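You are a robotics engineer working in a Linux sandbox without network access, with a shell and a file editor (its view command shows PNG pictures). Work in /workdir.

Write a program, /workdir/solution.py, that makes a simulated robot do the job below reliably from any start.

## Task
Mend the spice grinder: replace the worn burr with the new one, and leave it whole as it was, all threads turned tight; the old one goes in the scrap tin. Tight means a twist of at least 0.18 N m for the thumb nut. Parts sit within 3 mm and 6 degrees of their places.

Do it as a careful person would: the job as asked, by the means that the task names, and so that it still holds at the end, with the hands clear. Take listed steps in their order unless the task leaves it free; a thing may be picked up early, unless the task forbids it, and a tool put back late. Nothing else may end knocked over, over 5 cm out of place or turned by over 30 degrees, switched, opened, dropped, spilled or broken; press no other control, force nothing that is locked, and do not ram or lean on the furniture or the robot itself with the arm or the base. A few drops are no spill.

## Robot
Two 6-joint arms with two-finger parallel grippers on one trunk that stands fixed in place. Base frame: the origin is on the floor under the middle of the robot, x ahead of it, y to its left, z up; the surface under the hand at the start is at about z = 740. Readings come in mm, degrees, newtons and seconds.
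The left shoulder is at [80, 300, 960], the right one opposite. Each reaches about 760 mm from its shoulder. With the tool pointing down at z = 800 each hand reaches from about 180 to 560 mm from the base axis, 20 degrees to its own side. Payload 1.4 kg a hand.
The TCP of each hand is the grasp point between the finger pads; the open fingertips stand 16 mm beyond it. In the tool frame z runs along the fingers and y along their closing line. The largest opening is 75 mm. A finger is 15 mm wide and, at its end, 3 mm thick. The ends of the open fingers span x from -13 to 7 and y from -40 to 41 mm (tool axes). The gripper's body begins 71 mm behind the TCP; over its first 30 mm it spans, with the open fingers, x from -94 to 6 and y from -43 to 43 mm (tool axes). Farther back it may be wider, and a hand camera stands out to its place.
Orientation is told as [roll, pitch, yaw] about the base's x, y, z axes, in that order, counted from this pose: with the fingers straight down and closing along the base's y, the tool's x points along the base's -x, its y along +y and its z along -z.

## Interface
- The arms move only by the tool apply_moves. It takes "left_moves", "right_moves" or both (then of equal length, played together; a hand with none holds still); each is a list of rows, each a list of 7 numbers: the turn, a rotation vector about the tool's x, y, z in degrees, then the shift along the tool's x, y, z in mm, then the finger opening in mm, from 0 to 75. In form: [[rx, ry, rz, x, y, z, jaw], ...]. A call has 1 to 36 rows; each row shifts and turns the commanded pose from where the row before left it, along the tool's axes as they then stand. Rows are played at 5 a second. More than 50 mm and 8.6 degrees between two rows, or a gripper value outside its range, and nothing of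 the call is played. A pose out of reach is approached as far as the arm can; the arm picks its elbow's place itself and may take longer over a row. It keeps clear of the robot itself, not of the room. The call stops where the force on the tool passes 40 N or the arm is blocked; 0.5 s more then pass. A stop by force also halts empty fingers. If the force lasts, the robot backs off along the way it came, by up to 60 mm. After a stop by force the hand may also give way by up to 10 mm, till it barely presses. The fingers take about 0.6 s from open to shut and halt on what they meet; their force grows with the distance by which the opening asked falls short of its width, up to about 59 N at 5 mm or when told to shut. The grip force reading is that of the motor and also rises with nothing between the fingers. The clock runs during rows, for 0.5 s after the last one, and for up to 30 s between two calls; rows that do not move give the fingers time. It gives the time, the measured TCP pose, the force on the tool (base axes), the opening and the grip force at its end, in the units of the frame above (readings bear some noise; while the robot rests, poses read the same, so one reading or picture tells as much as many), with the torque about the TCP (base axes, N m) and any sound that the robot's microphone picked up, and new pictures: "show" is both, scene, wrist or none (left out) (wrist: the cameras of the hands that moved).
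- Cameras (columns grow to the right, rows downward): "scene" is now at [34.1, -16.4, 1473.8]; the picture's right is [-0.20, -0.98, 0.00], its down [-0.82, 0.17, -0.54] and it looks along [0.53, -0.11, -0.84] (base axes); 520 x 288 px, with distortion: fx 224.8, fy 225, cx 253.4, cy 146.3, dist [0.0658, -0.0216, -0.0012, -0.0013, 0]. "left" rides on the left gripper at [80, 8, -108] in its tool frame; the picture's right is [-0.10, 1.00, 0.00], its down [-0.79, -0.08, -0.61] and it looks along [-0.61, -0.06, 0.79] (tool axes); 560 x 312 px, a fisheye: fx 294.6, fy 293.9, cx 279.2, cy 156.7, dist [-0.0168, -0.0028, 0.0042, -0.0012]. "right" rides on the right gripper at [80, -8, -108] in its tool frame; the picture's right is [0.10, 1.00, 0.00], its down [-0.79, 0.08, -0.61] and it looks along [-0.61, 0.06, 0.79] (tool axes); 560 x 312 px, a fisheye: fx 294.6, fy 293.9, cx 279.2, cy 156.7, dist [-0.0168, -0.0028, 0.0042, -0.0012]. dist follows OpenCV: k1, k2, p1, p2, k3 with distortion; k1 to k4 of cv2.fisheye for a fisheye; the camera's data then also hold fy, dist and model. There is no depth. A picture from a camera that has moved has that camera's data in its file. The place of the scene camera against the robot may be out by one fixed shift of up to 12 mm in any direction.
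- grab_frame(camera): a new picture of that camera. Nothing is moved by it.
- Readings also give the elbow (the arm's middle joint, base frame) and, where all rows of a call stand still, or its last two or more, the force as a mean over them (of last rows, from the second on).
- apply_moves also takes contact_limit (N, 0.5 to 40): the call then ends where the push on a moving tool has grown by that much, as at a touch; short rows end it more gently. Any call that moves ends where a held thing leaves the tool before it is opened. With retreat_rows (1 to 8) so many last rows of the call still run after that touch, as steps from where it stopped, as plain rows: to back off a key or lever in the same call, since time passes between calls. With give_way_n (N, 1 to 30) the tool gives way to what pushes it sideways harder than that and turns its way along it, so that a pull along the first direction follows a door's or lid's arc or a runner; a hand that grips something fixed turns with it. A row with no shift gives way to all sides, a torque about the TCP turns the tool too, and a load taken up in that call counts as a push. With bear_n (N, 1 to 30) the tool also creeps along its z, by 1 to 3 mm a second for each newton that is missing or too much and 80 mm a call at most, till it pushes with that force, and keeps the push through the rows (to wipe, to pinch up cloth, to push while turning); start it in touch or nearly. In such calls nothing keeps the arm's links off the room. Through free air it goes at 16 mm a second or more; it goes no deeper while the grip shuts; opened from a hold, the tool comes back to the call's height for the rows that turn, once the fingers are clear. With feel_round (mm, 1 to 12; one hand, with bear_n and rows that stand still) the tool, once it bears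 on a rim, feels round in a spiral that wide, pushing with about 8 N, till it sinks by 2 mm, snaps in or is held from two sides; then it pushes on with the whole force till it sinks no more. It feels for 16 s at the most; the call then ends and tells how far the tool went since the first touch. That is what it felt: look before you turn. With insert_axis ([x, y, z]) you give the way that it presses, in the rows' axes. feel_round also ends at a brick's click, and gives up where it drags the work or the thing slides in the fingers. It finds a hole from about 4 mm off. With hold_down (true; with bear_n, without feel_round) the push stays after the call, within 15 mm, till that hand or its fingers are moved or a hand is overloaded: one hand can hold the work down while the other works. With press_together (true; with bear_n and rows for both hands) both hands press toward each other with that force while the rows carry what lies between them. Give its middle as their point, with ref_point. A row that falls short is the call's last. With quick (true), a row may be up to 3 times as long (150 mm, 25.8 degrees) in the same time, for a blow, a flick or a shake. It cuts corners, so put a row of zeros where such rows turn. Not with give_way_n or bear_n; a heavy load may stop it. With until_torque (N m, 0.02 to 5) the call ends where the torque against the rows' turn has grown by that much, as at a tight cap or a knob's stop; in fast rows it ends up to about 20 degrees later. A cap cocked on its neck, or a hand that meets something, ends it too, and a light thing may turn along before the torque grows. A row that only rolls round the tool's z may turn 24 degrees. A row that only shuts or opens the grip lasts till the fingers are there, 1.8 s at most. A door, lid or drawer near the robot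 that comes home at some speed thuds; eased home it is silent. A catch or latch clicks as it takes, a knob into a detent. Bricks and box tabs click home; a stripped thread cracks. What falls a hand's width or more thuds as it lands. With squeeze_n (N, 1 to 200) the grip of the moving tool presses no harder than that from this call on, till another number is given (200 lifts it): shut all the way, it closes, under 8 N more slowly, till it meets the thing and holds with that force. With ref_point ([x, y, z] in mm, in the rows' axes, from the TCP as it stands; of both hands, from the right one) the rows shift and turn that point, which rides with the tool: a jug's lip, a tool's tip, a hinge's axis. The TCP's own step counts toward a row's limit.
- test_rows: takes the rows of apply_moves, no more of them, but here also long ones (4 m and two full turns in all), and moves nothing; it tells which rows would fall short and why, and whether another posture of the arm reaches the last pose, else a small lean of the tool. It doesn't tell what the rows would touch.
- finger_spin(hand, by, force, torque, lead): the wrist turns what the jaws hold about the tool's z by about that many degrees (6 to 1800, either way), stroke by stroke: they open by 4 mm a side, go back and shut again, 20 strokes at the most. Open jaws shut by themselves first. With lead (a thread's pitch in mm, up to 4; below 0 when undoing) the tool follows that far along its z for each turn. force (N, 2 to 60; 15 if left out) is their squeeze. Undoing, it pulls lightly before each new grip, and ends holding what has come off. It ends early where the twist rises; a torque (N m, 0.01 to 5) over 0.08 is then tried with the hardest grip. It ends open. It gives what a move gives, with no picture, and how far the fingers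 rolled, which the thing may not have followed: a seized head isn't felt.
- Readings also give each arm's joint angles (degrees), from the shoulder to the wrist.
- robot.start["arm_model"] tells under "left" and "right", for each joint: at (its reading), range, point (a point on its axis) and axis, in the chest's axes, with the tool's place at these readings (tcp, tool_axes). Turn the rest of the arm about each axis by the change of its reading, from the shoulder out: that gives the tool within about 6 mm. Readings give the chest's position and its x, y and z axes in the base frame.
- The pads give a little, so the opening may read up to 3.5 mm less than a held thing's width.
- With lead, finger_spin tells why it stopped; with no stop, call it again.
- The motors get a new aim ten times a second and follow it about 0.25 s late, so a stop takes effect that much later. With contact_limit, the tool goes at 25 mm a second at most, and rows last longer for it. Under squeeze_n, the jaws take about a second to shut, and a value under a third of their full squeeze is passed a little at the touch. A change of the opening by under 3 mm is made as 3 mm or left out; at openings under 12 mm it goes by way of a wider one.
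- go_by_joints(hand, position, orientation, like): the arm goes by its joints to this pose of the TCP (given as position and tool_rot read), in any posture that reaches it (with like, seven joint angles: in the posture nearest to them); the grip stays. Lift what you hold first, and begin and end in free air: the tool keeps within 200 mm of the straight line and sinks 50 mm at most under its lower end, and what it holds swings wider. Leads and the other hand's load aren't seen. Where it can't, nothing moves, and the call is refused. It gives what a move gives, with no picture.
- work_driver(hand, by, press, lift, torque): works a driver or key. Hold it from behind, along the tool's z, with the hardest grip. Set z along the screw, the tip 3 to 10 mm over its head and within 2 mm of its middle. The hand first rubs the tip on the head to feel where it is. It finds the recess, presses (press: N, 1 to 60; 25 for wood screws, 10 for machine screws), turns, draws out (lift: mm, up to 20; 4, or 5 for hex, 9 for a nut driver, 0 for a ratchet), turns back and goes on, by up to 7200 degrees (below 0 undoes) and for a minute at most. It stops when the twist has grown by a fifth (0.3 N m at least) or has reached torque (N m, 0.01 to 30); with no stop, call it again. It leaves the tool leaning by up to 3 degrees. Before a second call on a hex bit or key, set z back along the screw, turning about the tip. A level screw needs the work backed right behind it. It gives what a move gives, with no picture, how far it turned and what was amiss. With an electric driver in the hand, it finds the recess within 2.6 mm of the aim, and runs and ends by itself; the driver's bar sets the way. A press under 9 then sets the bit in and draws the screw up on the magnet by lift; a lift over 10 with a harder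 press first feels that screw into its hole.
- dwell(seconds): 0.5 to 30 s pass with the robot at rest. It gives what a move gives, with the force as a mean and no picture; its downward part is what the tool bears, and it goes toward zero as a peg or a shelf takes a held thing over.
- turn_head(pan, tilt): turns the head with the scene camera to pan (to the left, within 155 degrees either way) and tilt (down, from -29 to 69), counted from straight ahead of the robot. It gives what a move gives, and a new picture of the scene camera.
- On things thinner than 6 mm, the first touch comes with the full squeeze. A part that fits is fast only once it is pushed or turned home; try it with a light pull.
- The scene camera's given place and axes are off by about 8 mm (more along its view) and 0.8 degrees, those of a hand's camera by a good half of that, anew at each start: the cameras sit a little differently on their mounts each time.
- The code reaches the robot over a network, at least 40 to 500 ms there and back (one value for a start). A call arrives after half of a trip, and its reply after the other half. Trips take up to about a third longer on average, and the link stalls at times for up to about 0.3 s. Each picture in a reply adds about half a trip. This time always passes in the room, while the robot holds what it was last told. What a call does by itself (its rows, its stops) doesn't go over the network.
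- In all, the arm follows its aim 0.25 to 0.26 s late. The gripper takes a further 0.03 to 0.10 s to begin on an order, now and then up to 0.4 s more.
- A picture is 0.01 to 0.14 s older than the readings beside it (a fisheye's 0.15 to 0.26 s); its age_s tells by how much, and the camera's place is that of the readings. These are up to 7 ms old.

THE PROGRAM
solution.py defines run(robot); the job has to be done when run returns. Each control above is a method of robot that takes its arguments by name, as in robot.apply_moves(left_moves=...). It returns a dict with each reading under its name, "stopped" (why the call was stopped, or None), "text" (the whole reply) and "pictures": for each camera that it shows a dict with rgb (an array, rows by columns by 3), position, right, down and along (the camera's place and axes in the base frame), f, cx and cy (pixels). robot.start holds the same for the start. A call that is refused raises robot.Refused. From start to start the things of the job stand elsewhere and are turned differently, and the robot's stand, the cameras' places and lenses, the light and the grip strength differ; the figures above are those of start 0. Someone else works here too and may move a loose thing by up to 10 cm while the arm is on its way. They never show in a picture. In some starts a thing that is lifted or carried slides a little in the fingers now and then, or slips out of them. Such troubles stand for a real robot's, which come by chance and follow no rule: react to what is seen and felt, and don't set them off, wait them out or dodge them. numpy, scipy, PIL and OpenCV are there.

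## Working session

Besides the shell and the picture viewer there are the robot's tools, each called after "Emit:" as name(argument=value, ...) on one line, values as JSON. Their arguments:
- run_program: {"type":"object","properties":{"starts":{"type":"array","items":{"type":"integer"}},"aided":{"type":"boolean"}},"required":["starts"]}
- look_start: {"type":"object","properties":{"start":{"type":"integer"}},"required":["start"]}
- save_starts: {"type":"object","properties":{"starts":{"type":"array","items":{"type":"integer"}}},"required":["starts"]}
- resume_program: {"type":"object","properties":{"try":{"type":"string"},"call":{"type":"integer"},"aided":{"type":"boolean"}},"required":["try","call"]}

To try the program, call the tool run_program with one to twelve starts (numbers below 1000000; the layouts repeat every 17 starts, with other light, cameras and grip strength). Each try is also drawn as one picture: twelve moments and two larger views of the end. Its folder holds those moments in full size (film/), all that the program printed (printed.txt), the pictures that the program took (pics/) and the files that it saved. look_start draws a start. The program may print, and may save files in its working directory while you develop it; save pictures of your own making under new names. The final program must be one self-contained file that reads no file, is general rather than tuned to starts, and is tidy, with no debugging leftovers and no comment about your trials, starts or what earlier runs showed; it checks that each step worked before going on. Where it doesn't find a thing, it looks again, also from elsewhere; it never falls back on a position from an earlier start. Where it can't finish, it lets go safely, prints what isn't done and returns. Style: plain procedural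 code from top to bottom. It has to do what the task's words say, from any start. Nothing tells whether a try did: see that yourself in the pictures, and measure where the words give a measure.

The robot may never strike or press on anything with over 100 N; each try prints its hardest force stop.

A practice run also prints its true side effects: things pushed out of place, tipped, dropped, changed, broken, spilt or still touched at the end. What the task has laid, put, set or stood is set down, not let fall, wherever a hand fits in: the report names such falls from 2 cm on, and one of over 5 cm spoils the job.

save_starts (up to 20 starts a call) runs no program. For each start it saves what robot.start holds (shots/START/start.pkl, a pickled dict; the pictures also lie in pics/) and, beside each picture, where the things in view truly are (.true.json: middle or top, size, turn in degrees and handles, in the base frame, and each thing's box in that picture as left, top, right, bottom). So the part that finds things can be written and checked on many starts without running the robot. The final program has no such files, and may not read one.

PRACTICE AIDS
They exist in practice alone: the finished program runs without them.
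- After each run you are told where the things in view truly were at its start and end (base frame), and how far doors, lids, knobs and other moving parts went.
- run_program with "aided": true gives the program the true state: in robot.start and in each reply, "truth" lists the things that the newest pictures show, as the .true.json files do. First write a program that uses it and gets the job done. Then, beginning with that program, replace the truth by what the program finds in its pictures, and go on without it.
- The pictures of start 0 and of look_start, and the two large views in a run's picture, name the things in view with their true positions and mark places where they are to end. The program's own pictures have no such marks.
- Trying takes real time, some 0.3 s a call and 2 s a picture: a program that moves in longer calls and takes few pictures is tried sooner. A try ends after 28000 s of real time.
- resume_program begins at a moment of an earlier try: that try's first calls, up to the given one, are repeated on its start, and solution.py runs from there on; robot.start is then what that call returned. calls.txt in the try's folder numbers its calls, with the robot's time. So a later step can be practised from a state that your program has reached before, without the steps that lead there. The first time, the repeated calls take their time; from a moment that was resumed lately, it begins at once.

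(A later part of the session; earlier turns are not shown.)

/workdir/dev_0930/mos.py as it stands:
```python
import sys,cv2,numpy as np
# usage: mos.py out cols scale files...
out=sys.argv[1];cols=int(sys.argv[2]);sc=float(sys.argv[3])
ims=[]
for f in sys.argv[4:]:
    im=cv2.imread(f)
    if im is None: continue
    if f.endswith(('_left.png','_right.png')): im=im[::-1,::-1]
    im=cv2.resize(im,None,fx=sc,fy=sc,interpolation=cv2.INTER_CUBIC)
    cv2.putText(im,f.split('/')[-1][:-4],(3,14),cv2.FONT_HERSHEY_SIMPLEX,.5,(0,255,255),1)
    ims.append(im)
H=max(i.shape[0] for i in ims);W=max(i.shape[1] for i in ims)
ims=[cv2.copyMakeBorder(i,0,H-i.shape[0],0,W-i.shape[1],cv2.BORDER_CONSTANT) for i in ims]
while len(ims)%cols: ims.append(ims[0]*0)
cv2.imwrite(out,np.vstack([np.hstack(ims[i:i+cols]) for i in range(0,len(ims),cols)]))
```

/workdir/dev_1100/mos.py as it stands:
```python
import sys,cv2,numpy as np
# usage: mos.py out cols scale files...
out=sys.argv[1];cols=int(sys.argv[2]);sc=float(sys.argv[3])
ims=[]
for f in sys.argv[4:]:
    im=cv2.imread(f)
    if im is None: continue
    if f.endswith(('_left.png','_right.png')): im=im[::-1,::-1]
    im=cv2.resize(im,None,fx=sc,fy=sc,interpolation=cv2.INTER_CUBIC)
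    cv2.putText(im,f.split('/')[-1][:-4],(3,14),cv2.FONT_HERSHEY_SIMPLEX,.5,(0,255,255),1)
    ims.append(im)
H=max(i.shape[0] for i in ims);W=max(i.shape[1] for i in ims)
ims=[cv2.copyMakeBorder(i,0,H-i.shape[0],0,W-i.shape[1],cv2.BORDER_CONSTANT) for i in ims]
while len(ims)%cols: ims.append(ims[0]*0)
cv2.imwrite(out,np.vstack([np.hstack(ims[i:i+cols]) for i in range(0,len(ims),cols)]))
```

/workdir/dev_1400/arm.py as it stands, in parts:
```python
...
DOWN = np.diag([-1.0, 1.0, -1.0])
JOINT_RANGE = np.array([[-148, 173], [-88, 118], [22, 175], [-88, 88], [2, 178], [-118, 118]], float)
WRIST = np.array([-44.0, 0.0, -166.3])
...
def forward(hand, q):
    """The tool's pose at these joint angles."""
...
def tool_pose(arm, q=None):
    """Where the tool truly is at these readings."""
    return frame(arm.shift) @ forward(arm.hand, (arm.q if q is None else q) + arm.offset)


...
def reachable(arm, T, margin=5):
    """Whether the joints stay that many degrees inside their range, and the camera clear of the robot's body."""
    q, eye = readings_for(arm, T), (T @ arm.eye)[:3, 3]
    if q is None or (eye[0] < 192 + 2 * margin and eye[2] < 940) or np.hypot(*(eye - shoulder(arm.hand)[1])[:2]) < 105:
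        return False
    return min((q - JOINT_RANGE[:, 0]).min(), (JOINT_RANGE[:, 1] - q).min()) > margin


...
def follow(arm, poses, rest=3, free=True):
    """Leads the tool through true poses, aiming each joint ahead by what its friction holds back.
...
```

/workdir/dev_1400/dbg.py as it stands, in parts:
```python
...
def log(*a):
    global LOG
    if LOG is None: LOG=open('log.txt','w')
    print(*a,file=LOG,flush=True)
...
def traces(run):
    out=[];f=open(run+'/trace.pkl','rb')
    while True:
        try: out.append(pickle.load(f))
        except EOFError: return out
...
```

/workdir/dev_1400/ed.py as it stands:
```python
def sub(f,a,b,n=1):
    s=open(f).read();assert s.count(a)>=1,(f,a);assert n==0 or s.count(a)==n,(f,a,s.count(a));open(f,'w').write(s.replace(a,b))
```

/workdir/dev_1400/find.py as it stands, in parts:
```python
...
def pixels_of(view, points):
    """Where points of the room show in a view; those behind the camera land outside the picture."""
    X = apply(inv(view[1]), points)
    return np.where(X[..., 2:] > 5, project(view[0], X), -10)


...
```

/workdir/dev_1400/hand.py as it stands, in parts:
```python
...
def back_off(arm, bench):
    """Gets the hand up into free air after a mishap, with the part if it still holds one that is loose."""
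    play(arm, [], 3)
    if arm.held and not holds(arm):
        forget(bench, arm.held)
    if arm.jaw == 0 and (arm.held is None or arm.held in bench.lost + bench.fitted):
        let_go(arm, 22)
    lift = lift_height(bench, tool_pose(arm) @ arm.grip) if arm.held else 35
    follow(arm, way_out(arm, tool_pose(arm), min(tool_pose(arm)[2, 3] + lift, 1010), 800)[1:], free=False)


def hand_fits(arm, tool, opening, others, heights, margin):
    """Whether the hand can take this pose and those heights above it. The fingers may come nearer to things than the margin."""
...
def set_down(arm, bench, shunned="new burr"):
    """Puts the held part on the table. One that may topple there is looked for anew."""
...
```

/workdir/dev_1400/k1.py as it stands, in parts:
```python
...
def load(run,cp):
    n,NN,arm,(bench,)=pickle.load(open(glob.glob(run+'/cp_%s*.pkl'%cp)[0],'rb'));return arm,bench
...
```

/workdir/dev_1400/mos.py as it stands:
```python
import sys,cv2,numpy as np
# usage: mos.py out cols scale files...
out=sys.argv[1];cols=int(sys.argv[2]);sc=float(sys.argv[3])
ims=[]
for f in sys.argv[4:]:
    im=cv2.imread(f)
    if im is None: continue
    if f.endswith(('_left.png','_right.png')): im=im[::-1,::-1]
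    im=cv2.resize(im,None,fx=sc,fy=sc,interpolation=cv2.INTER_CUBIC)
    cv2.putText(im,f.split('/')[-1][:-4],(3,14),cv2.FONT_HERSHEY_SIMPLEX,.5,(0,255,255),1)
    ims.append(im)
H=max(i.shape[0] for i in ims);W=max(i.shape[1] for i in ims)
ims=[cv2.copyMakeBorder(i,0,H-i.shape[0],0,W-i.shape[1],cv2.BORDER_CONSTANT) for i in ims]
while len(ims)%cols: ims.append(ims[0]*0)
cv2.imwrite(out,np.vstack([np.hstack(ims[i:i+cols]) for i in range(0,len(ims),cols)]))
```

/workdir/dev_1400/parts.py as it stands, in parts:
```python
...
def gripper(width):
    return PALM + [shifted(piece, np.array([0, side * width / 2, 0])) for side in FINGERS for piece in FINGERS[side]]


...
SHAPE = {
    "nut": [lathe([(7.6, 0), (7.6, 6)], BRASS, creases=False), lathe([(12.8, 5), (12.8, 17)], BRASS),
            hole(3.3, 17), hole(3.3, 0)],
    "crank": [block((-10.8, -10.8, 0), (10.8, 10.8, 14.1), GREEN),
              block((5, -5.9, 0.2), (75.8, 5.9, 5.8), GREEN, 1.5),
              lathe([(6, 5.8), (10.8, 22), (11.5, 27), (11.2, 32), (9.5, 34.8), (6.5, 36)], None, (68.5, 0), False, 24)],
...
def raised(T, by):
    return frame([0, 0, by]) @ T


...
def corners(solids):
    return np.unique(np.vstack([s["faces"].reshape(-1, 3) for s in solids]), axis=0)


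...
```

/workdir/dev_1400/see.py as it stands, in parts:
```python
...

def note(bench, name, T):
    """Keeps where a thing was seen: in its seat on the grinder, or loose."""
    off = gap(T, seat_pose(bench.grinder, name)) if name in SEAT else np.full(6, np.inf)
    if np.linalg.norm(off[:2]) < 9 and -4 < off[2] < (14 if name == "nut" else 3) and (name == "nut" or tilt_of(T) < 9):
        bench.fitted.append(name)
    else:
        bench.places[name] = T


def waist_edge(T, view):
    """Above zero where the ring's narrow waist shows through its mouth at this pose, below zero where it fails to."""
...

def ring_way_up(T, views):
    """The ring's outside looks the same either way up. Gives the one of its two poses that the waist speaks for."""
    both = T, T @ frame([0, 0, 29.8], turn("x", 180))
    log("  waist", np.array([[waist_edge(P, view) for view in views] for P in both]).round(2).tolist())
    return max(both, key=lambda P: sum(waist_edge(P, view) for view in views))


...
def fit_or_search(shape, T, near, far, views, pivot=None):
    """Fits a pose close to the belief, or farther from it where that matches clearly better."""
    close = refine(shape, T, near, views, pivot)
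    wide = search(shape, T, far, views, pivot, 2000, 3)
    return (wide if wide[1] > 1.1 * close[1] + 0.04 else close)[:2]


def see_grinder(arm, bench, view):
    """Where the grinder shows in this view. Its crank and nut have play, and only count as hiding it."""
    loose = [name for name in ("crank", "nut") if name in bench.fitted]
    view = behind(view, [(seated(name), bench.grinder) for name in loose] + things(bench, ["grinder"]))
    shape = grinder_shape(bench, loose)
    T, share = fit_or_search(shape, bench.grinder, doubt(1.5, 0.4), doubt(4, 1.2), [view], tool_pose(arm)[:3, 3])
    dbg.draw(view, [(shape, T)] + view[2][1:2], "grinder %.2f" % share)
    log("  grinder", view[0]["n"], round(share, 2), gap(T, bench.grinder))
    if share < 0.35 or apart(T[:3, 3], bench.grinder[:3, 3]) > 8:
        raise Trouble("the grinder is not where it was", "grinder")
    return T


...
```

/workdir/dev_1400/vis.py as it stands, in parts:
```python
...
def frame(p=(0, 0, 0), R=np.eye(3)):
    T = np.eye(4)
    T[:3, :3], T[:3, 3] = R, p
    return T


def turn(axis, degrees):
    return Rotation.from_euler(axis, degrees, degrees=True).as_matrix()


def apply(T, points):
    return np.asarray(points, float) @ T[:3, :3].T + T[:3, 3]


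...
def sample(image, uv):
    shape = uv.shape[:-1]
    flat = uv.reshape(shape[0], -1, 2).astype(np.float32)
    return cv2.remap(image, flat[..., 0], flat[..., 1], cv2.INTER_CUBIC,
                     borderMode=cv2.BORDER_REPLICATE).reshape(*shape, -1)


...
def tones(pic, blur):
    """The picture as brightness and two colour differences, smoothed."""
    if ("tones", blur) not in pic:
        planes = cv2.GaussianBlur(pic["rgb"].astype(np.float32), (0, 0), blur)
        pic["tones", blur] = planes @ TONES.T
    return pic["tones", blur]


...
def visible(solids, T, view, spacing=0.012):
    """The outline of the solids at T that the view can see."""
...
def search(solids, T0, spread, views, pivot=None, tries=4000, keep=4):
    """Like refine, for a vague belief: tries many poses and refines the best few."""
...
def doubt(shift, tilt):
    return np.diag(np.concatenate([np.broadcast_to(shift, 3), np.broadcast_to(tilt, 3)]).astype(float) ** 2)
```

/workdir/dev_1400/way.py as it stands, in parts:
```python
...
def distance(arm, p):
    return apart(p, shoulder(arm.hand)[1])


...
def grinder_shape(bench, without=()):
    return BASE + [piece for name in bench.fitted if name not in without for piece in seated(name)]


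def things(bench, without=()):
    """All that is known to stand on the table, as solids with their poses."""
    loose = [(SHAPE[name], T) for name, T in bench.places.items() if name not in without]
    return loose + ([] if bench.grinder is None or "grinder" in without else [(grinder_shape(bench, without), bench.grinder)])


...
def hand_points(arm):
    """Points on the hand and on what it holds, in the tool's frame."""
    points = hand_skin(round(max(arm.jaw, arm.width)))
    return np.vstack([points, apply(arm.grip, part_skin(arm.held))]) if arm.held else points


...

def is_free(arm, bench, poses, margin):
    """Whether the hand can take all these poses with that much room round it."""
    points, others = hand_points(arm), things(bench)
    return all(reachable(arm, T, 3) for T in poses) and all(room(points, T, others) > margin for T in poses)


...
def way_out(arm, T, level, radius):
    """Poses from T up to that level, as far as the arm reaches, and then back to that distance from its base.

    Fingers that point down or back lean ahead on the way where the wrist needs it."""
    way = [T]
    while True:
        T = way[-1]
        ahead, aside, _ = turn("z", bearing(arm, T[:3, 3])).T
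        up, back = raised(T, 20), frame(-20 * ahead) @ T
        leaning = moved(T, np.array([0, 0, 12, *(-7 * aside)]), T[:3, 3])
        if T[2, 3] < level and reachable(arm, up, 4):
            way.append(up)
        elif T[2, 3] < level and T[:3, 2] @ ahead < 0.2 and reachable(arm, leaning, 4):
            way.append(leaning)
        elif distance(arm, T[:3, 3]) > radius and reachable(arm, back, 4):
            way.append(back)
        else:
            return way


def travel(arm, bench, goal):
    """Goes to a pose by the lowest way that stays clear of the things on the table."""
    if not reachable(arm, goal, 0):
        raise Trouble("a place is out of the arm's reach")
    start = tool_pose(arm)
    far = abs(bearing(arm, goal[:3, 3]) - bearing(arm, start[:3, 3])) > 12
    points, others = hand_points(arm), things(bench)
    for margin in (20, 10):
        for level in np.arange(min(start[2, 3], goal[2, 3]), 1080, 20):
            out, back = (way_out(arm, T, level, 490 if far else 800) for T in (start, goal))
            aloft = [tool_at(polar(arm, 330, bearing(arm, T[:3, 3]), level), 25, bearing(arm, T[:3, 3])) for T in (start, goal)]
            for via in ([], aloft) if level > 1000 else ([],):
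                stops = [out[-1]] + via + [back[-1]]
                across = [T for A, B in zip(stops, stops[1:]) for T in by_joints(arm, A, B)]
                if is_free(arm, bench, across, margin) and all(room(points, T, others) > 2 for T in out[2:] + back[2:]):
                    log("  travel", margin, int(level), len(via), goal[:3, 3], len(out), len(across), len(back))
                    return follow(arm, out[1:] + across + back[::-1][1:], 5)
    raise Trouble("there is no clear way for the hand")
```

```bash
cd /workdir/dev; cat > /tmp/t.py <<'E'
import sys,pickle,glob;sys.path.insert(0,'/workdir/dev')
from job import *
for run,t0,t1 in (('71',980,998),('71',1440,1480),('75',850,882)):
    tr=dbg.traces('/workdir/runs/020_start'+run);print()
    for x in tr:
        if t0<x['t']<t1: print(x['t'],'q',x['q'],'lead',x['qc']-x['q'],len(x['rows']),x['F1'],x['w'],forward('right',x['q'])[:3,3])
E
python3 /tmp/t.py; python3 mos.py /tmp/a.png 3 1 ../runs/020_start71/v11[89]_right.png ../runs/020_start71/v120_right.png
```

```text
982.1 q [ 39.05  33.91 113.69  -0.06  90.92   6.96] lead [ 0.26  0.96  1.03 -1.23 -0.35 -0.6 ] 8 [0.1, 0.7, 3.1] 43.2 [401.1 -19.9 778.1]
984.3 q [ 39.19  34.98 113.71  -1.94  91.44   7.69] lead [ 0.3   1.32 -0.71 -1.1   0.65  0.21] 5 [-2.4, -3.3, 2.3] 43.2 [404.  -17.3 773.2]
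985.6 q [ 39.25  35.02 113.72  -2.36  91.62   7.71] lead [ 0.24  1.29  0.74 -1.12  0.46  0.2 ] 3 [1.1, 0.4, 2.8] 43.2 [405.2 -16.4 773.6]
986.9 q [ 39.19  34.99 114.15  -2.77  91.59   7.66] lead [ 0.31  1.31  0.65 -0.71  0.5   0.25] 3 [-0.6, 0.9, 2.9] 43.2 [404.4 -17.6 772.4]
988.2 q [ 39.22  35.07 114.12  -2.84  91.41   7.68] lead [ 0.27  1.23  0.68 -0.64 -0.39  0.22] 3 [0.5, -0.9, 4.3] 43.2 [404.1 -16.8 772.1]
990.2 q [ 39.21  34.99 114.1   -3.02  91.53   7.48] lead [ 0.28  1.32  0.7  -0.47 -0.51  0.42] 1 [1.4, 0.0, 0.5] 21.1 [405.3 -16.6 773.1]
991.5 q [ 39.2   35.   114.08  -3.01  91.52   7.47] lead [ 0.01 -0.01  0.02 -0.01  0.01  0.01] 3 [0.4, 0.1, 0.1] 21.1 [405.4 -16.6 773.1]
992.8 q [ 39.21  34.99 114.1   -3.02  91.53   7.48] lead [0. 0. 0. 0. 0. 0.] 2 [0.4, 0.1, 0.3] 43.2 [405.3 -16.6 773.1]
994.5 q [ 39.08  28.84 112.52   4.5   91.38   7.35] lead [ 0.13 -0.88 -0.93  0.67  0.15  0.13] 5 [0.1, -1.1, -1.7] 43.2 [405.2 -17.6 813.9]
996.4 q [ 39.27  31.13 112.71   2.81  90.99   6.83] lead [ 0.2   1.1  -0.94 -0.41 -0.41 -0.77] 6 [-1.8, -1.3, 0.9] 43.2 [403.1 -16.4 798.8]

1441.6 q [50.65 41.92 92.8  12.44 90.9   6.51] lead [-0.28 -2.4  -0.61  0.46  0.51  0.32] 8 [-0.4, -0.4, -2.6] 24.7 [379.2  93.  801. ]
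1442.9 q [50.98 40.94 93.62 12.59 90.82  6.54] lead [ 0.29 -2.06  0.58  0.39  0.59  0.29] 3 [4.6, 4.5, -2.4] 24.7 [374.8  92.7 804.6]
1449.1 q [12.75 24.88 83.19 39.92 90.51  5.31] lead [ 0.06  0.6  -0.83 -0.43 -0.64 -0.53] 25 [1.8, 0.7, 2.4] 24.7 [ 520.6 -193.1  953.5]
1451.7 q [13.58 24.91 83.63 37.74 90.94  6.06] lead [ 0.29  0.92 -0.06 -0.69  0.37  0.37] 6 [0.4, -0.4, 1.6] 24.7 [ 525.7 -185.5  954.2]
1453.0 q [13.75 24.91 85.42 36.81 91.43  6.09] lead [ 0.12  0.92 -0.44 -0.69  0.35  0.34] 3 [1.0, -1.8, 1.1] 24.7 [ 521.7 -186.5  944.9]
1454.2 q [13.76 24.94 85.45 36.77 91.54  6.1 ] lead [ 0.11  0.89 -0.47 -1.02  0.65  0.33] 3 [-2.6, -1.2, -0.3] 24.7 [ 521.8 -186.7  944.6]
1455.5 q [13.77 24.96 85.43 36.62 92.13  6.35] lead [ 0.1   0.87 -0.45 -1.36  0.53  0.08] 3 [-2.9, -0.6, 0.1] 24.7 [ 522.8 -187.9  944.8]
1456.8 q [13.77 24.94 85.46 35.9  92.1   6.29] lead [ 0.11  0.89 -0.48 -0.87  0.56  0.14] 3 [-1.2, -1.0, 0.1] 24.7 [ 525.4 -187.3  946. ]
1458.2 q [13.8  25.01 85.35 36.06 92.31  6.33] lead [ 0.07  0.82 -0.37  0.33  0.35  0.1 ] 3 [-2.7, -1.2, -1.0] 24.7 [ 525.3 -187.6  945.8]
1459.5 q [13.8  25.01 85.41 36.59 92.09  6.29] lead [ 0.07  0.82 -0.43  0.13 -0.47  0.14] 3 [-4.4, -1.1, -0.9] 24.7 [ 522.9 -187.6  944.6]
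1461.4 q [13.82 25.04 85.41 36.56 92.15  6.39] lead [ 0.05  0.79 -0.43 -0.99 -0.54  0.04] 3 [-3.3, -0.4, -0.8] 24.7 [ 523.  -187.5  944.4]
1462.7 q [13.76 25.03 85.41 36.26 92.05  6.32] lead [ 0.11  0.8  -0.43 -0.97 -0.44  0.12] 3 [-2.9, -1.0, 0.2] 24.7 [ 524.2 -187.5  945. ]
1464.0 q [13.81 25.03 85.41 36.27 92.08  6.36] lead [ 0.06  0.8  -0.34 -0.97 -0.6   0.07] 3 [-1.7, -0.2, -0.3] 24.7 [ 524.1 -187.1  945. ]
1466.7 q [13.52 25.53 85.45 35.91 90.83  5.88] lead [-0.4   0.9  -0.33 -0.84 -0.93 -0.85] 7 [-3.0, 0.1, 0.6] 24.7 [ 524.9 -186.1  941.3]
1468.8 q [13.38 25.48 83.77 37.33 90.52  5.49] lead [-0.56  0.47 -1.94  1.2  -0.76 -0.73] 4 [-5.2, 0.2, -2.7] 24.7 [ 526.8 -186.2  949.5]
1471.3 q [13.39 25.57 85.09 35.79 90.42  5.92] lead [-0.58  0.68  0.29 -0.8  -0.66  0.15] 9 [0.6, 0.7, 1.8] 24.7 [ 526.9 -185.4  943.4]
1473.9 q [13.1  24.6  83.61 37.77 90.42  5.23] lead [-0.7  -1.4  -1.28  0.9  -0.66 -0.83] 6 [1.3, 1.4, -2.7] 24.7 [ 526.4 -188.6  956.8]
1476.8 q [12.81 24.84 85.8  35.76 90.32  4.85] lead [-0.41  0.83  0.41 -1.03 -0.56 -0.44] 11 [-0.9, 1.3, 1.6] 24.7 [ 525.3 -191.3  945. ]
1478.9 q [12.8  24.68 84.04 37.75 90.54  5.5 ] lead [-0.4   0.53 -1.93  1.23  0.35  0.35] 4 [-4.1, 0.2, -2.6] 24.7 [ 525.3 -191.6  953.5]

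850.3 q [13.04 26.14 84.43 39.71 89.58 -2.83] lead [ 0.36 -1.71  0.1  -0.77  0.67  0.39] 3 [6.4, 0.4, 0.2] 25.0 [ 515.9 -195.4  936.6]
851.5 q [13.07 26.15 84.45 39.66 90.1  -2.81] lead [ 0.33 -1.72  0.25 -1.19  0.64  0.37] 3 [5.4, 0.7, 0.3] 25.0 [ 516.3 -196.6  936.5]
852.6 q [13.06 26.11 84.52 39.53 90.09 -2.81] lead [ 0.34 -1.68  0.44 -1.61  0.76  0.37] 3 [3.0, 0.1, 0.1] 25.0 [ 516.5 -196.6  936.6]
853.8 q [13.11 26.15 84.41 38.87 90.63 -2.83] lead [ 0.29 -1.72  0.7  -1.46  0.43  0.39] 3 [4.9, -0.5, -0.7] 25.0 [ 519.8 -197.   937.9]
855.0 q [13.15 26.08 85.05 38.31 90.35 -2.8 ] lead [ 0.25 -1.65  0.56 -0.9  -0.42  0.36] 3 [6.6, 1.8, -0.1] 25.0 [ 518.9 -196.   935.5]
856.2 q [13.13 26.15 85.05 38.45 90.35 -2.82] lead [ 0.27 -1.72  0.56  0.23 -0.42  0.38] 3 [5.7, 0.3, -0.8] 25.0 [ 518.4 -196.3  934.8]
857.9 q [13.15 26.03 85.05 39.09 89.89 -2.82] lead [ 0.25 -1.6  -0.96  0.14 -0.23  0.38] 3 [-0.5, -1.0, -3.5] 25.0 [ 515.6 -195.4  934.8]
859.1 q [13.16 26.06 84.22 39.38 90.17 -2.79] lead [ 0.24 -1.63 -0.57 -0.15  0.53  0.35] 3 [-1.4, -1.5, -2.3] 25.0 [ 518.3 -195.5  939. ]
860.3 q [13.18 26.09 84.5  39.54 90.4  -2.8 ] lead [ 0.22 -1.66  0.54 -0.31  0.3   0.36] 3 [6.4, 0.0, 0.7] 25.0 [ 516.5 -196.5  936.8]
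861.4 q [13.19 26.06 84.64 39.25 90.19 -2.78] lead [ 0.21 -1.63  0.41 -1.22 -0.6   0.34] 3 [6.4, 0.3, 1.4] 25.0 [ 516.9 -195.7  936.7]
863.1 q [13.23 26.05 84.63 39.27 90.21 -2.74] lead [ 0.17 -1.62  0.42 -1.43 -0.62  0.3 ] 3 [4.7, 0.9, -0.7] 25.0 [ 516.8 -195.4  936.8]
864.3 q [13.26 26.11 84.5  39.16 90.12 -2.71] lead [ 0.14 -1.68  0.55 -1.62 -0.53  0.27] 3 [4.4, 0.7, 1.0] 25.0 [ 517.7 -194.6  937.3]
865.5 q [13.25 26.01 84.66 38.68 90.3  -2.71] lead [ 0.15 -1.58  0.52 -1.26  0.4   0.27] 3 [4.9, 1.6, 0.0] 25.0 [ 519.  -194.9  937.8]
866.7 q [13.28 25.99 85.08 38.48 90.32 -2.69] lead [ 0.12 -1.56  0.35 -1.06  0.38  0.25] 3 [6.6, 0.8, 0.6] 25.0 [ 517.9 -195.   935.8]
868.4 q [13.27 25.95 85.15 38.35 90.31 -2.7 ] lead [ 0.13 -1.52  0.27 -0.93  0.62  0.26] 3 [5.8, 1.5, 0.2] 25.0 [ 518.1 -195.   935.9]
869.6 q [13.24 26.02 85.07 38.43 90.75 -2.82] lead [ 0.16 -1.59  0.36 -1.01  0.52  0.38] 3 [4.7, 0.3, -0.7] 25.0 [ 518.5 -196.6  935.7]
870.8 q [13.19 25.96 85.19 38.28 90.57 -2.76] lead [ 0.21 -1.53  0.23 -0.87 -0.44  0.32] 3 [3.3, 0.5, -0.9] 25.0 [ 518.5 -196.4  935.7]
872.0 q [13.22 25.97 85.12 38.36 90.18 -2.74] lead [ 0.18 -1.54  0.3  -0.95 -0.25  0.3 ] 3 [3.2, 0.4, -0.7] 25.0 [ 518.2 -195.1  935.9]
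873.1 q [13.24 25.94 85.15 38.36 90.4  -2.72] lead [ 0.16 -1.51  0.28 -0.94  0.61  0.28] 3 [5.0, 0.8, -0.6] 25.0 [ 518.2 -195.5  936. ]
874.3 q [13.23 25.93 85.16 38.36 90.39 -2.73] lead [ 0.17 -1.5   0.27 -0.94  0.7   0.29] 3 [4.6, 0.8, -0.1] 25.0 [ 518.2 -195.6  936. ]
876.9 q [12.93 26.03 85.64 37.73 89.13 -3.16] lead [-0.36  0.68  1.07 -1.45 -0.54 -0.5 ] 7 [0.2, 1.2, 1.7] 25.0 [ 518.3 -194.7  933.3]
878.7 q [12.6  26.01 84.7  39.09 88.89 -3.29] lead [-0.35  0.1  -1.33  0.77 -0.42 -0.38] 4 [-3.5, -0.3, -2.6] 25.0 [ 517.6 -197.   936.9]
880.7 q [12.53 26.07 86.44 36.96 89.39 -3.24] lead [-0.29  0.44  0.56 -0.78  0.34  0.6 ] 7 [1.9, 0.3, 1.8] 25.0 [ 518.5 -198.8  929.4]
```

View /tmp/a.png

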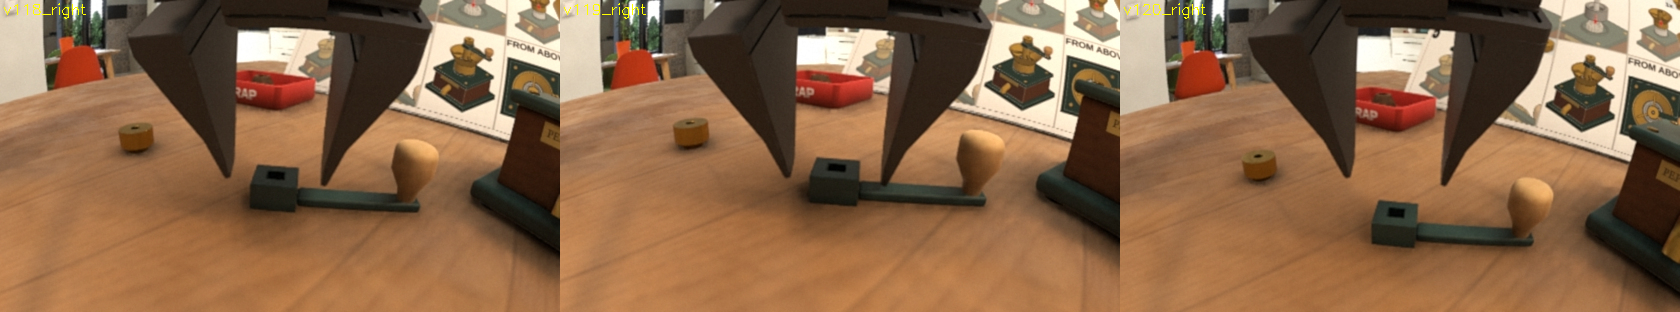

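```bash
cd /workdir/dev; cat > p1.py <<'E'
"""Nut way up: data."""
import sys,pickle,glob
from job import *
from multiprocessing import Pool
def one(f):
    v=pickle.load(open(f,'rb'))
    t=[x for x in v['truth'] or [] if 'centre' in x and 'nut' in x['name']]
    if not t or t[0]['centre'][2]>752 or 5<t[0]['tilt']<175: return
    c=np.array(t[0]['centre'],float);view=(v['pic'],v['C'],[(gripper(v['width']),v['tool'])])
    X=apply(inv(v['C']),c)
    if np.linalg.norm(X)>230 or X[2]<0.85*np.linalg.norm(X) or v['ctx'].get('held'): return
    return f,t[0]['tilt']>90,c,view
if __name__=='__main__':
    fs=sorted(glob.glob('/workdir/runs/01[789]_*/v*.pkl')+glob.glob('/workdir/runs/020_*/v*.pkl'))
    with Pool(8) as p: R=[r for r in p.map(one,fs,50) if r]
    pickle.dump(R,open('/tmp/nuts.pkl','wb'));print(len(R),sum(r[1] for r in R))
    print([r[0][14:] for r in R if r[1]])
E
nproc; time python3 p1.py
```

```text
2
296 6
['019_start58/v125.pkl', '019_start58/v126.pkl', '019_start58/v127.pkl', '019_start58/v128.pkl', '019_start58/v129.pkl', '019_start58/v130.pkl']
real	0m21.064s
user	0m3.524s
sys	0m3.167s
```

```bash
cd /workdir/runs; grep -n "recognise nut\|part nut\|gripped.*nut\|TROUBLE\|MISCH\|dropped" 020_start65/log.txt | cut -c1-190; for r in 01[789]_* 020_*; do grep -H "gripped.*nut.*t1[78]" $r/log.txt | sed 's/w 2.*| nut//' ; done
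```

```text
234:  part nut 49 0.59 [ 0.67  1.12  0.99  0.12 -0.12 -0.08]
482:  part nut 107 0.6 [-0.79  0.21 -1.42  0.13 -0.06 -0.03]
483:  part nut 108 0.6 [ 1.21 -1.95 -0.36  0.02  0.03  0.05]
485:  part nut 109 0.57 [-0.95  0.82  0.24  0.01  0.03  0.08]
486:847.4 gripped w 24.7 34.2 F [0.23, -0.01, 3.29] T [-0.03, 0.11, 0.03]  base [494, -136, 828] y-121 t0 | nut [433, 42, 749] y-93 t0
492:TROUBLE 853.7 ('the arm was stopped (stopped in row 8 (right hand): the held thing left the tool; the commanded pose is now the measured one)',)
509:  recognise nut 0.66 [397.38  93.13 752.16] [ 0.83  0.55 -0.01] 34
525:  recognise nut 0.74 [411.57 108.67 737.81] [ 0.   -0.01  1.  ] -1
528:  part nut 118 0.49 [-1.87  2.09  0.54  0.03 -0.07 -0.02]
529:  part nut 119 0.49 [-0.42  0.41 -0.11  0.15 -0.09 -0.08]
531:  part nut 120 0.43 [-0.37  0.08 -0.53  0.31 -0.33 -0.07]
532:911.9 gripped w 24.8 31.6 F [0.42, -0.34, 8.27] T [-0.07, 0.13, 0.06]  base [494, -136, 828] y-121 t0 | nut [411, 106, 749] y134 t180
554:TROUBLE 944.1 ('the nut is not on the shaft', 'nut')
571:  recognise nut 0.75 [ 499.38 -137.09  920.26] [ 0.02  0.03 -1.  ] -1
587:  recognise nut 0.76 [ 500.84 -137.9   922.49] [ 0.03  0.05 -1.  ] -2
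590:  part nut 134 0.79 [-1.5  -1.4   1.17 -0.17  0.07  0.05]
591:  part nut 135 0.75 [-0.42  0.56  1.28 -0.07  0.15  0.07]
593:  part nut 136 0.68 [ 0.19  0.12  0.76 -0.28  0.06  0.01]
594:998.0 gripped w 25.3 34.4 F [-0.84, -0.88, 1.8] T [0.08, 0.0, 0.2]  base [494, -136, 828] y-121 t0 | nut [498, -139, 915] y27 t180
596:TROUBLE 1001.8 ('the nut does not come up', 'nut')
613:  recognise nut 0.73 [ 493.46 -141.23  903.14] [0. 0. 1.] -1
629:  recognise nut 0.76 [ 499.24 -138.98  901.07] [-0.   -0.02  1.  ] 0
632:  part nut 144 0.65 [ 0.51 -0.89  0.28 -0.01  0.08  0.02]
633:  part nut 145 0.68 [-1.59  3.26  0.34  0.06 -0.32  0.01]
635:  part nut 146 0.65 [-0.05  0.21 -0.04  0.1  -0.15 -0.16]
636:TROUBLE 1053.0 ('the fingers missed the nut', 'nut')
653:  recognise nut 0.74 [ 493.58 -141.36  902.88] [ 0.01 -0.02  1.  ] 0
669:  recognise nut 0.79 [ 499.75 -138.72  922.72] [ 0.03  0.04 -1.  ] 1
672:  part nut 154 0.82 [-1.56 -1.11  1.3  -0.11  0.19  0.01]
673:  part nut 155 0.74 [ 0.43 -1.66  1.32 -0.32  0.17 -0.07]
675:  part nut 156 0.74 [ 0.24  0.03  0.55 -0.28  0.29  0.07]
676:1107.7 gripped w 25.2 33.5 F [-1.33, -0.06, 2.15] T [0.1, 0.06, 0.06]  base [492, -136, 828] y-122 t0 | nut [497, -139, 915] y27 t179
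701:  recognise nut 0.69 [ 379.63 -305.84  751.9 ] [ 1.   -0.03 -0.03] -2
717:  recognise nut 0.74 [ 384.25 -304.98  750.89] [ 1.   -0.01  0.  ] -1
720:  part nut 166 0.6 [-3.97  0.84 -0.17 -0.07 -1.81  1.42]
721:  part nut 167 0.43 [ 0.63 -0.73  1.66 -0.01  0.35 -0.23]
723:  part nut 168 0.39 [-1.37 -0.78  0.89 -0.02  0.4   0.56]
724:1180.6 gripped w 24.5 33.2 F [0.2, 0.16, 1.22] T [0.01, 0.0, 0.02]  base [492, -136, 828] y-122 t0 | nut [392, -304, 753] y-90 t90
749:  recognise nut 0.65 [419.85  30.08 752.16] [ 0.7   0.72 -0.  ] 46
765:  recognise nut 0.71 [434.07  46.75 740.54] [ 0.   -0.02  1.  ] 0
768:  part nut 178 0.6 [-1.57  0.75  0.06 -0.06 -0.28 -0.08]
769:  part nut 179 0.62 [-0.62 -0.41  0.65 -0.16 -0.04  0.15]
771:  part nut 180 0.6 [-0.67  0.16  0.49 -0.07  0.06 -0.09]
772:1256.4 gripped w 24.5 33.7 F [-1.2, -1.53, 2.99] T [-0.05, 0.01, -0.04]  base [492, -136, 828] y-122 t0 | nut [431, 42, 749] y-1 t1
019_start58/log.txt:1038.9 gripped  [404, 50, 748] y93 t180
019_start58/log.txt:1118.4 gripped  [519, -195, 915] y-7 t180
020_start65/log.txt:911.9 gripped  [411, 106, 749] y134 t180
020_start65/log.txt:998.0 gripped  [498, -139, 915] y27 t180
020_start65/log.txt:1107.7 gripped  [497, -139, 915] y27 t179
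020_start67/log.txt:531.9 gripped  [552, 86, 749] y33 t180
```

```bash
cd /workdir/dev; cat > p2.py <<'E'
"""Nut way up: discriminator."""
import sys,pickle,glob
from job import *
R=pickle.load(open('/tmp/nuts.pkl','rb'))
up=[r for r in R if not r[1]];R=[r for r in R if r[1]]+up[::6]
def load(run,ns,c,flip):
    for n in ns:
        f='/workdir/runs/%s/v%03d.pkl'%(run,n);v=pickle.load(open(f,'rb'))
        R.append((f,flip,np.array(c,float),(v['pic'],v['C'],[(gripper(v['width']),v['tool'])])))
load('020_start65',range(115,121),[411,106,749],True);load('020_start67',range(51,57),[553,82,749],True)
load('020_start65',[131,132,133,141,142,143,151,152,153],[498,-139,915],True);load('020_start65',[175,176,177],[433,45,749],False)
def bore(T,view):
    z=17 if T[2,2]>0 else 0
    a=np.radians(np.arange(0,360,30))
    pts=np.array([[(r*np.cos(x),r*np.sin(x),z) for x in a] for r in (1.2,5.6)])
    inner,outer=np.log(sample(tones(view[0],0.6),pixels_of(view,apply(T,pts)))[...,0]+10)
    return np.percentile(outer,25)-inner.mean()
crops=[]
for f,flip,c,view in R:
    out=[]
    for Rm in (np.eye(3),turn('x',180)):
        T=frame(c,Rm)@frame([0,0,-8.5])
        T,share,_=search(SHAPE['nut'],T,doubt([4,4,3],1),[view],c,1500,3)
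        out+=[share,bore(T,view)]
    d=np.linalg.norm(view[1][:3,3]-c)
    print(f[14:-4],int(flip),'d %3d elev %2d'%(d,np.degrees(np.arcsin((view[1][2,3]-c[2])/d))),np.round(out,2),'share',int(out[2]>out[0])==flip,'bore',int(out[3]>out[1])==flip)
    u,v=pixels_of(view,apply(T,[0,0,8.5])).astype(int)
    if flip or len(crops)<14: crops.append(cv2.resize(cv2.getRectSubPix(view[0]['rgb'],(64,64),(float(u),float(v)))[::-1,::-1,::-1],None,fx=2.5,fy=2.5,interpolation=cv2.INTER_CUBIC))
while len(crops)%9: crops.append(crops[0]*0)
cv2.imwrite('/tmp/a.png',np.vstack([np.hstack(crops[i:i+9]) for i in range(0,len(crops),9)]))
E
time python3 p2.py
```

```text
019_start58/v125 1 d 213 elev 39 [ 0.72 -0.54  0.72  1.  ] share False bore True
019_start58/v126 1 d 213 elev 40 [ 0.61 -0.88  0.63  0.75] share True bore True
019_start58/v127 1 d 212 elev 39 [ 0.65 -0.42  0.65  0.54] share True bore True
019_start58/v128 1 d 157 elev 39 [ 0.6  -0.52  0.64  1.52] share True bore True
019_start58/v129 1 d 143 elev 33 [ 0.53 -0.41  0.65  1.8 ] share True bore True
019_start58/v130 1 d 139 elev 30 [ 0.51 -0.35  0.67  2.01] share True bore True
017_start19/v049 0 d 159 elev 35 [ 0.66  1.98  0.52 -0.11] share True bore True
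017_start22/v105 0 d 159 elev 38 [ 0.74  1.93  0.48 -0.14] share True bore True
017_start24/v119 0 d 194 elev 16 [ 0.38 -0.05  0.29 -0.04] share True bore False
017_start26/v053 0 d 226 elev 25 [ 0.43 -0.13  0.56 -0.09] share False bore False
017_start26/v128 0 d 152 elev 25 [ 0.81  2.17  0.58 -0.15] share True bore True
017_start30/v053 0 d 161 elev 33 [0.68 1.75 0.31 0.01] share True bore True
017_start30/v115 0 d 145 elev 29 [ 0.68  1.82  0.54 -0.21] share True bore True
017_start33/v051 0 d 148 elev 37 [ 0.67  1.99  0.54 -0.01] share True bore True
017_start33/v107 0 d 137 elev 31 [ 0.7   1.94  0.57 -0.04] share True bore True
018_start35/v112 0 d 147 elev 31 [ 0.79  2.1   0.6  -0.11] share True bore True
018_start38/v108 0 d 144 elev 26 [ 0.26 -0.1   0.35 -0.18] share False bore True
018_start39/v111 0 d 161 elev 38 [ 0.58  1.48  0.44 -0.03] share True bore True
018_start40/v108 0 d 144 elev 31 [ 0.64  2.09  0.51 -0.01] share True bore True
018_start41/v084 0 d 203 elev 11 [ 0.27 -0.04  0.2  -0.07] share True bore True
018_start42/v089 0 d 225 elev 24 [ 0.74  1.01  0.43 -0.09] share True bore True
018_start44/v044 0 d 160 elev 34 [ 0.64  1.92  0.31 -0.01] share True bore True
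018_start44/v117 0 d 149 elev 31 [ 0.76  1.77  0.61 -0.73] share True bore True
018_start46/v044 0 d 147 elev 37 [ 0.68  2.28  0.55 -0.08] share True bore True
018_start46/v093 0 d 198 elev 28 [ 0.38 -0.56  0.43  1.17] share False bore False
018_start47/v049 0 d 164 elev 34 [ 0.67  1.98  0.29 -0.01] share True bore True
018_start47/v124 0 d 154 elev 29 [ 0.67  1.89  0.31 -0.06] share True bore True
018_start50/v081 0 d 212 elev 10 [ 0.36  0.01  0.31 -0.02] share True bore True
019_start53/v048 0 d 158 elev 38 [ 0.68  2.11  0.5  -0.09] share True bore True
019_start54/v184 0 d 156 elev 36 [ 0.7   2.02  0.59 -0.14] share True bore True
019_start56/v129 0 d 150 elev 32 [ 0.69  1.99  0.56 -0.09] share True bore True
019_start58/v050 0 d 155 elev 36 [ 0.59  1.82  0.5  -0.08] share True bore True
019_start58/v118 0 d 144 elev 31 [ 0.65  1.71  0.58 -0.2 ] share True bore True
019_start58/v168 0 d 144 elev 31 [ 0.61  1.54  0.53 -0.05] share True bore True
019_start60/v055 0 d 147 elev 29 [ 0.73  2.1   0.54 -0.03] share True bore True
019_start61/v142 0 d 153 elev 37 [ 0.65  1.85  0.48 -0.02] share True bore True
019_start63/v052 0 d 192 elev 45 [ 0.61  1.63  0.27 -0.16] share True bore True
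019_start63/v070 0 d 181 elev 21 [ 0.26 -0.21  0.19 -0.25] share True bore True
019_start63/v115 0 d 202 elev 19 [ 0.44 -0.01  0.41  0.23] share True bore False
019_start63/v133 0 d 198 elev 42 [ 0.55  1.5   0.32 -0.07] share True bore True
020_start64/v084 0 d 215 elev 38 [ 0.72  1.53  0.55 -0.02] share True bore True
020_start65/v097 0 d 217 elev 26 [0.64 0.09 0.7  0.04] share False bore True
020_start65/v175 0 d 226 elev 39 [ 0.7   1.34  0.56 -0.08] share True bore True
020_start66/v052 0 d 152 elev 35 [ 0.73  1.87  0.58 -0.01] share True bore True
020_start69/v063 0 d 162 elev 33 [ 0.65  1.82  0.53 -0.04] share True bore True
020_start70/v052 0 d 213 elev 40 [0.68 1.35 0.35 1.29] share True bore True
020_start70/v060 0 d 153 elev 37 [ 0.74  2.09  0.53 -0.18] share True bore True
020_start71/v053 0 d 227 elev 24 [ 0.71  0.84  0.49 -0.02] share True bore True
020_start71/v119 0 d 212 elev 17 [ 0.79  0.42  0.55 -0.01] share True bore True
020_start71/v180 0 d 137 elev 27 [0.66 1.7  0.3  0.14] share True bore True
020_start72/v127 0 d 220 elev 19 [ 0.66  0.    0.5  -0.01] share True bore True
020_start73/v104 0 d 227 elev 25 [0.51 0.43 0.41 0.39] share True bore True
020_start74/v048 0 d 167 elev 36 [ 0.62  2.07  0.4  -0.04] share True bore True
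020_start74/v107 0 d 155 elev 33 [ 0.67  1.97  0.55 -0.03] share True bore True
020_start75/v110 0 d 149 elev 32 [ 0.67  2.    0.58 -0.16] share True bore True
020_start65/v115 1 d 228 elev 40 [ 0.7  -0.4   0.66  0.95] share False bore True
020_start65/v116 1 d 225 elev 39 [ 0.61 -0.67  0.65  1.32] share True bore True
020_start65/v117 1 d 228 elev 39 [ 0.68 -0.75  0.61  1.15] share False bore True
020_start65/v118 1 d 164 elev 35 [ 0.49 -0.8   0.61  1.87] share True bore True
020_start65/v119 1 d 150 elev 30 [ 0.51 -0.51  0.69  2.02] share True bore True
020_start65/v120 1 d 147 elev 26 [ 0.43 -0.18  0.66  1.75] share True bore True
020_start67/v051 1 d 235 elev 41 [ 0.61 -0.34  0.57  0.48] share False bore True
020_start67/v052 1 d 225 elev 38 [ 0.64 -0.53  0.51  0.69] share False bore True
020_start67/v053 1 d 227 elev 38 [ 0.69 -0.63  0.58  0.75] share False bore True
020_start67/v054 1 d 158 elev 37 [ 0.57 -0.44  0.66  1.55] share True bore True
020_start67/v055 1 d 149 elev 33 [ 0.53 -0.57  0.68  1.84] share True bore True
020_start67/v056 1 d 145 elev 27 [ 0.46 -0.38  0.61  1.69] share True bore True
020_start65/v131 1 d 220 elev 39 [ 0.61 -0.46  0.65  0.99] share True bore True
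020_start65/v132 1 d 216 elev 40 [ 0.53 -0.36  0.29  0.2 ] share False bore True
020_start65/v133 1 d 216 elev 40 [ 0.69 -0.31  0.67  0.95] share False bore True
020_start65/v141 1 d 221 elev 39 [ 0.65 -0.43  0.64  1.23] share False bore True
020_start65/v142 1 d 220 elev 40 [ 0.67 -0.66  0.61  1.2 ] share False bore True
020_start65/v143 1 d 222 elev 38 [ 0.69 -0.45  0.63  1.04] share False bore True
020_start65/v151 1 d 221 elev 39 [ 0.64 -0.36  0.75  1.21] share True bore True
020_start65/v152 1 d 219 elev 38 [ 0.67 -0.81  0.65  1.1 ] share False bore True
020_start65/v153 1 d 220 elev 39 [ 0.69 -0.48  0.59  1.1 ] share False bore True
020_start65/v175 0 d 227 elev 39 [ 0.7   1.35  0.55 -0.08] share True bore True
020_start65/v176 0 d 228 elev 39 [ 0.6   1.29  0.46 -0.07] share True bore True
020_start65/v177 0 d 229 elev 39 [ 0.67  1.21  0.28 -0.08] share True bore True
real	0m12.069s
user	0m11.600s
sys	0m0.494s
```

View /tmp/a.png

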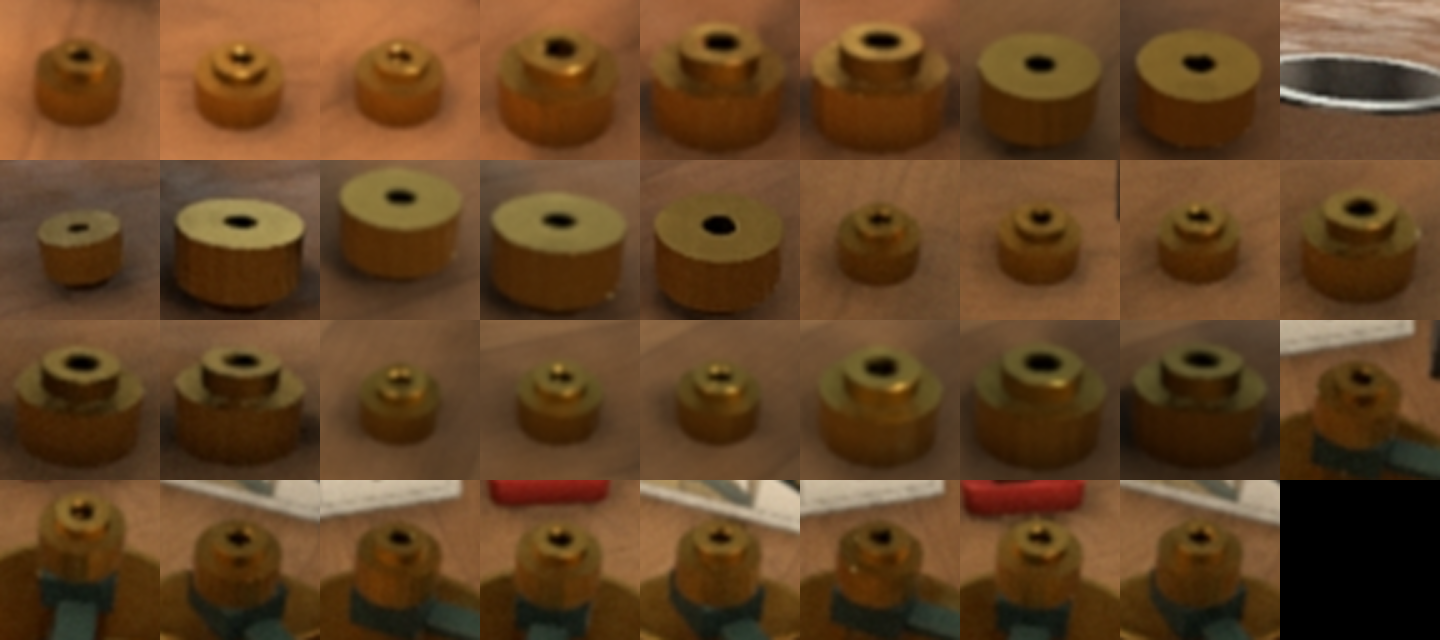

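```bash
cd /workdir/dev; python3 - <<'E'
from ed import sub
# way up
sub('see.py','''def ring_way_up(T, views):
    """The ring's outside looks the same either way up. Gives the one of its two poses that the waist speaks for."""
    both = T, T @ frame([0, 0, 29.8], turn("x", 180))
    log("  waist", np.array([[waist_edge(P, view) for view in views] for P in both]).round(2).tolist())
    return max(both, key=lambda P: sum(waist_edge(P, view) for view in views))
''','''def dark_bore(T, view):
    """How much darker than its rim the place of the bore shows in the upper face of a nut that stands so."""
    T = search(SHAPE["nut"], T, doubt([4, 4, 3], 1), [view], None, 1500, 3)[0]
    circles = np.array([[turn("z", angle) @ [radius, 0, 17 * (T[2, 2] > 0)] for angle in range(0, 360, 30)]
                        for radius in (1.2, 5.6)])
    bore, rim = np.log(sample(tones(view[0], 0.6), pixels_of(view, apply(T, circles)))[..., 0] + 10)
    return np.percentile(rim, 25) - bore.mean()


def way_up(name, T, views, sign):
    """For a part with much the same outline either way up: the one of its two poses that a sign speaks for."""
    both = T, T @ frame([0, 0, corners(SHAPE[name])[:, 2].max()], turn("x", 180))
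    log("  way up", np.array([[sign(P, view) for view in views] for P in both]).round(2).tolist())
    return max(both, key=lambda P: sum(sign(P, view) for view in views))
''')
sub('see.py','''                note(bench, name, T)
                if name == "ring" and name in bench.places:
                    bench.places[name] = ring_way_up(T, near)
''','''                note(bench, name, way_up(name, T, near, dark_bore) if name == "nut" and abs(T[2, 2]) > 0.7 else T)
                if name == "ring" and name in bench.places:
                    bench.places[name] = way_up(name, T, near, waist_edge)
''')
# elbow
sub('arm.py','[22, 175]','[29, 175]')
sub('way.py','''        elif distance(arm, T[:3, 3]) > radius and reachable(arm, back, 4):''','''        elif (distance(arm, T[:3, 3]) > radius or not reachable(arm, T, 3)) and reachable(arm, back, 4):''')
sub('way.py','''def is_free(arm, bench, poses, margin):
    """Whether the hand can take all these poses with that much room round it."""
    points, others = hand_points(arm), things(bench)
    return all(reachable(arm, T, 3) for T in poses) and''','''def is_free(arm, bench, poses, margin, spare=3):
    """Whether the hand can take all these poses with that much room round it, and so many degrees to spare."""
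    points, others = hand_points(arm), things(bench)
    return all(reachable(arm, T, spare) for T in poses) and''')
sub('way.py','for margin in (20, 10):','for margin, spare in ((20, 3), (10, 3), (5, -2)):')
sub('way.py','is_free(arm, bench, across, margin) and','is_free(arm, bench, across, margin, spare) and')
# grinder hidden
sub('see.py','''    """Where the grinder shows in this view. Its crank and nut have play, and only count as hiding it."""''','''    """Where the grinder shows in this view, if it is in sight. Its crank and nut have play, and only count as hiding it."""''')
sub('see.py','''    T, share = fit_or_search(shape, bench.grinder, doubt(1.5, 0.4)''','''    log("  marks", (visible(shape, bench.grinder, view)[:, 9] > 0).sum())
    if (visible(shape, bench.grinder, view)[:, 9] > 0).sum() < 12:
        return bench.grinder
    T, share = fit_or_search(shape, bench.grinder, doubt(1.5, 0.4)''')
sub('hand.py','''    follow(arm, way_out(arm, tool_pose(arm), min(tool_pose(arm)[2, 3] + lift, 1010), 800)[1:], free=False)
''','''    follow(arm, way_out(arm, tool_pose(arm), min(tool_pose(arm)[2, 3] + lift, 1010), 800)[1:], free=False)
    if arm.held and "grinder" in bench.lost:
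        set_down(arm, bench)
''')
E
grep -n "def hover" -A62 job.py | head -5; cat > /tmp/t.py <<'E'
import sys,pickle,glob,re;sys.path.insert(0,'/workdir/dev')
from job import *
# number of grinder marks in the hover views
for run in sorted(glob.glob('/workdir/runs/020_start*')):
    L=open(run+'/log.txt').read().split('\n');out={};step=''
    for i,l in enumerate(L):
        if l.startswith('====='): step=l.split()[1]
        if l.startswith('  hover') and step not in out:
            n=int(L[i-1].split()[1]);v=pickle.load(open(run+'/v%03d.pkl'%n,'rb'))
            _,_,arm,(bench,)=pickle.load(open(glob.glob(run+'/cp_%s*'%step)[0],'rb'))
            view=(v['pic'],v['C'],[(gripper(v['width']),v['tool']),(SHAPE[v['ctx']['held']],v['tool']@v['ctx']['grip'])])
            out[step]=[int((visible(grinder_shape(bench,['crank']),raised(bench.grinder,z),view)[:,9]>0).sum()) for z in ((0,14,44) if step=='08' else (0,))]
    print(run[-2:],out)
E
python3 /tmp/t.py
```

```text
179:def hover(arm, bench, seat):
180-    """Holds the part just over the tip of the shaft, on its axis. Gives the seat as it shows from there."""
181-    name = arm.held
182-    above, tolerance = SHAFT_TOP + 3 - SEAT[name], 0.9 if name in ("crank", "nut") else 1.4
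183-    travel(arm, bench, raised(seat @ inv(arm.grip), above + 14))
64 {'06': [71], '07': [47], '08': [35, 39, 60], '09': [141], '10': [174]}
65 {'06': [45], '07': [70], '08': [24, 34, 55], '09': [134], '10': [154]}
66 {'06': [79], '07': [46], '08': [24, 43, 56], '09': [141], '10': [160]}
67 {}
68 {}
69 {'06': [53], '07': [54], '08': [29, 39, 69], '09': [158], '10': [172]}
70 {'06': [43], '07': [37], '08': [1, 5, 20], '09': [126], '10': [146]}
71 {'06': [82], '07': [59], '08': [47, 67, 55], '09': [138], '10': [185]}
72 {'06': [44], '07': [48], '08': [2, 5, 20], '09': [139], '10': [150]}
73 {'06': [55], '07': [44], '08': [16, 18, 38], '09': [147], '10': [167]}
74 {'06': [73], '07': [54], '08': [17, 19, 44], '09': [142], '10': [157]}
75 {'06': [47], '07': [53], '08': [35, 53, 62], '09': [138], '10': [166]}
```

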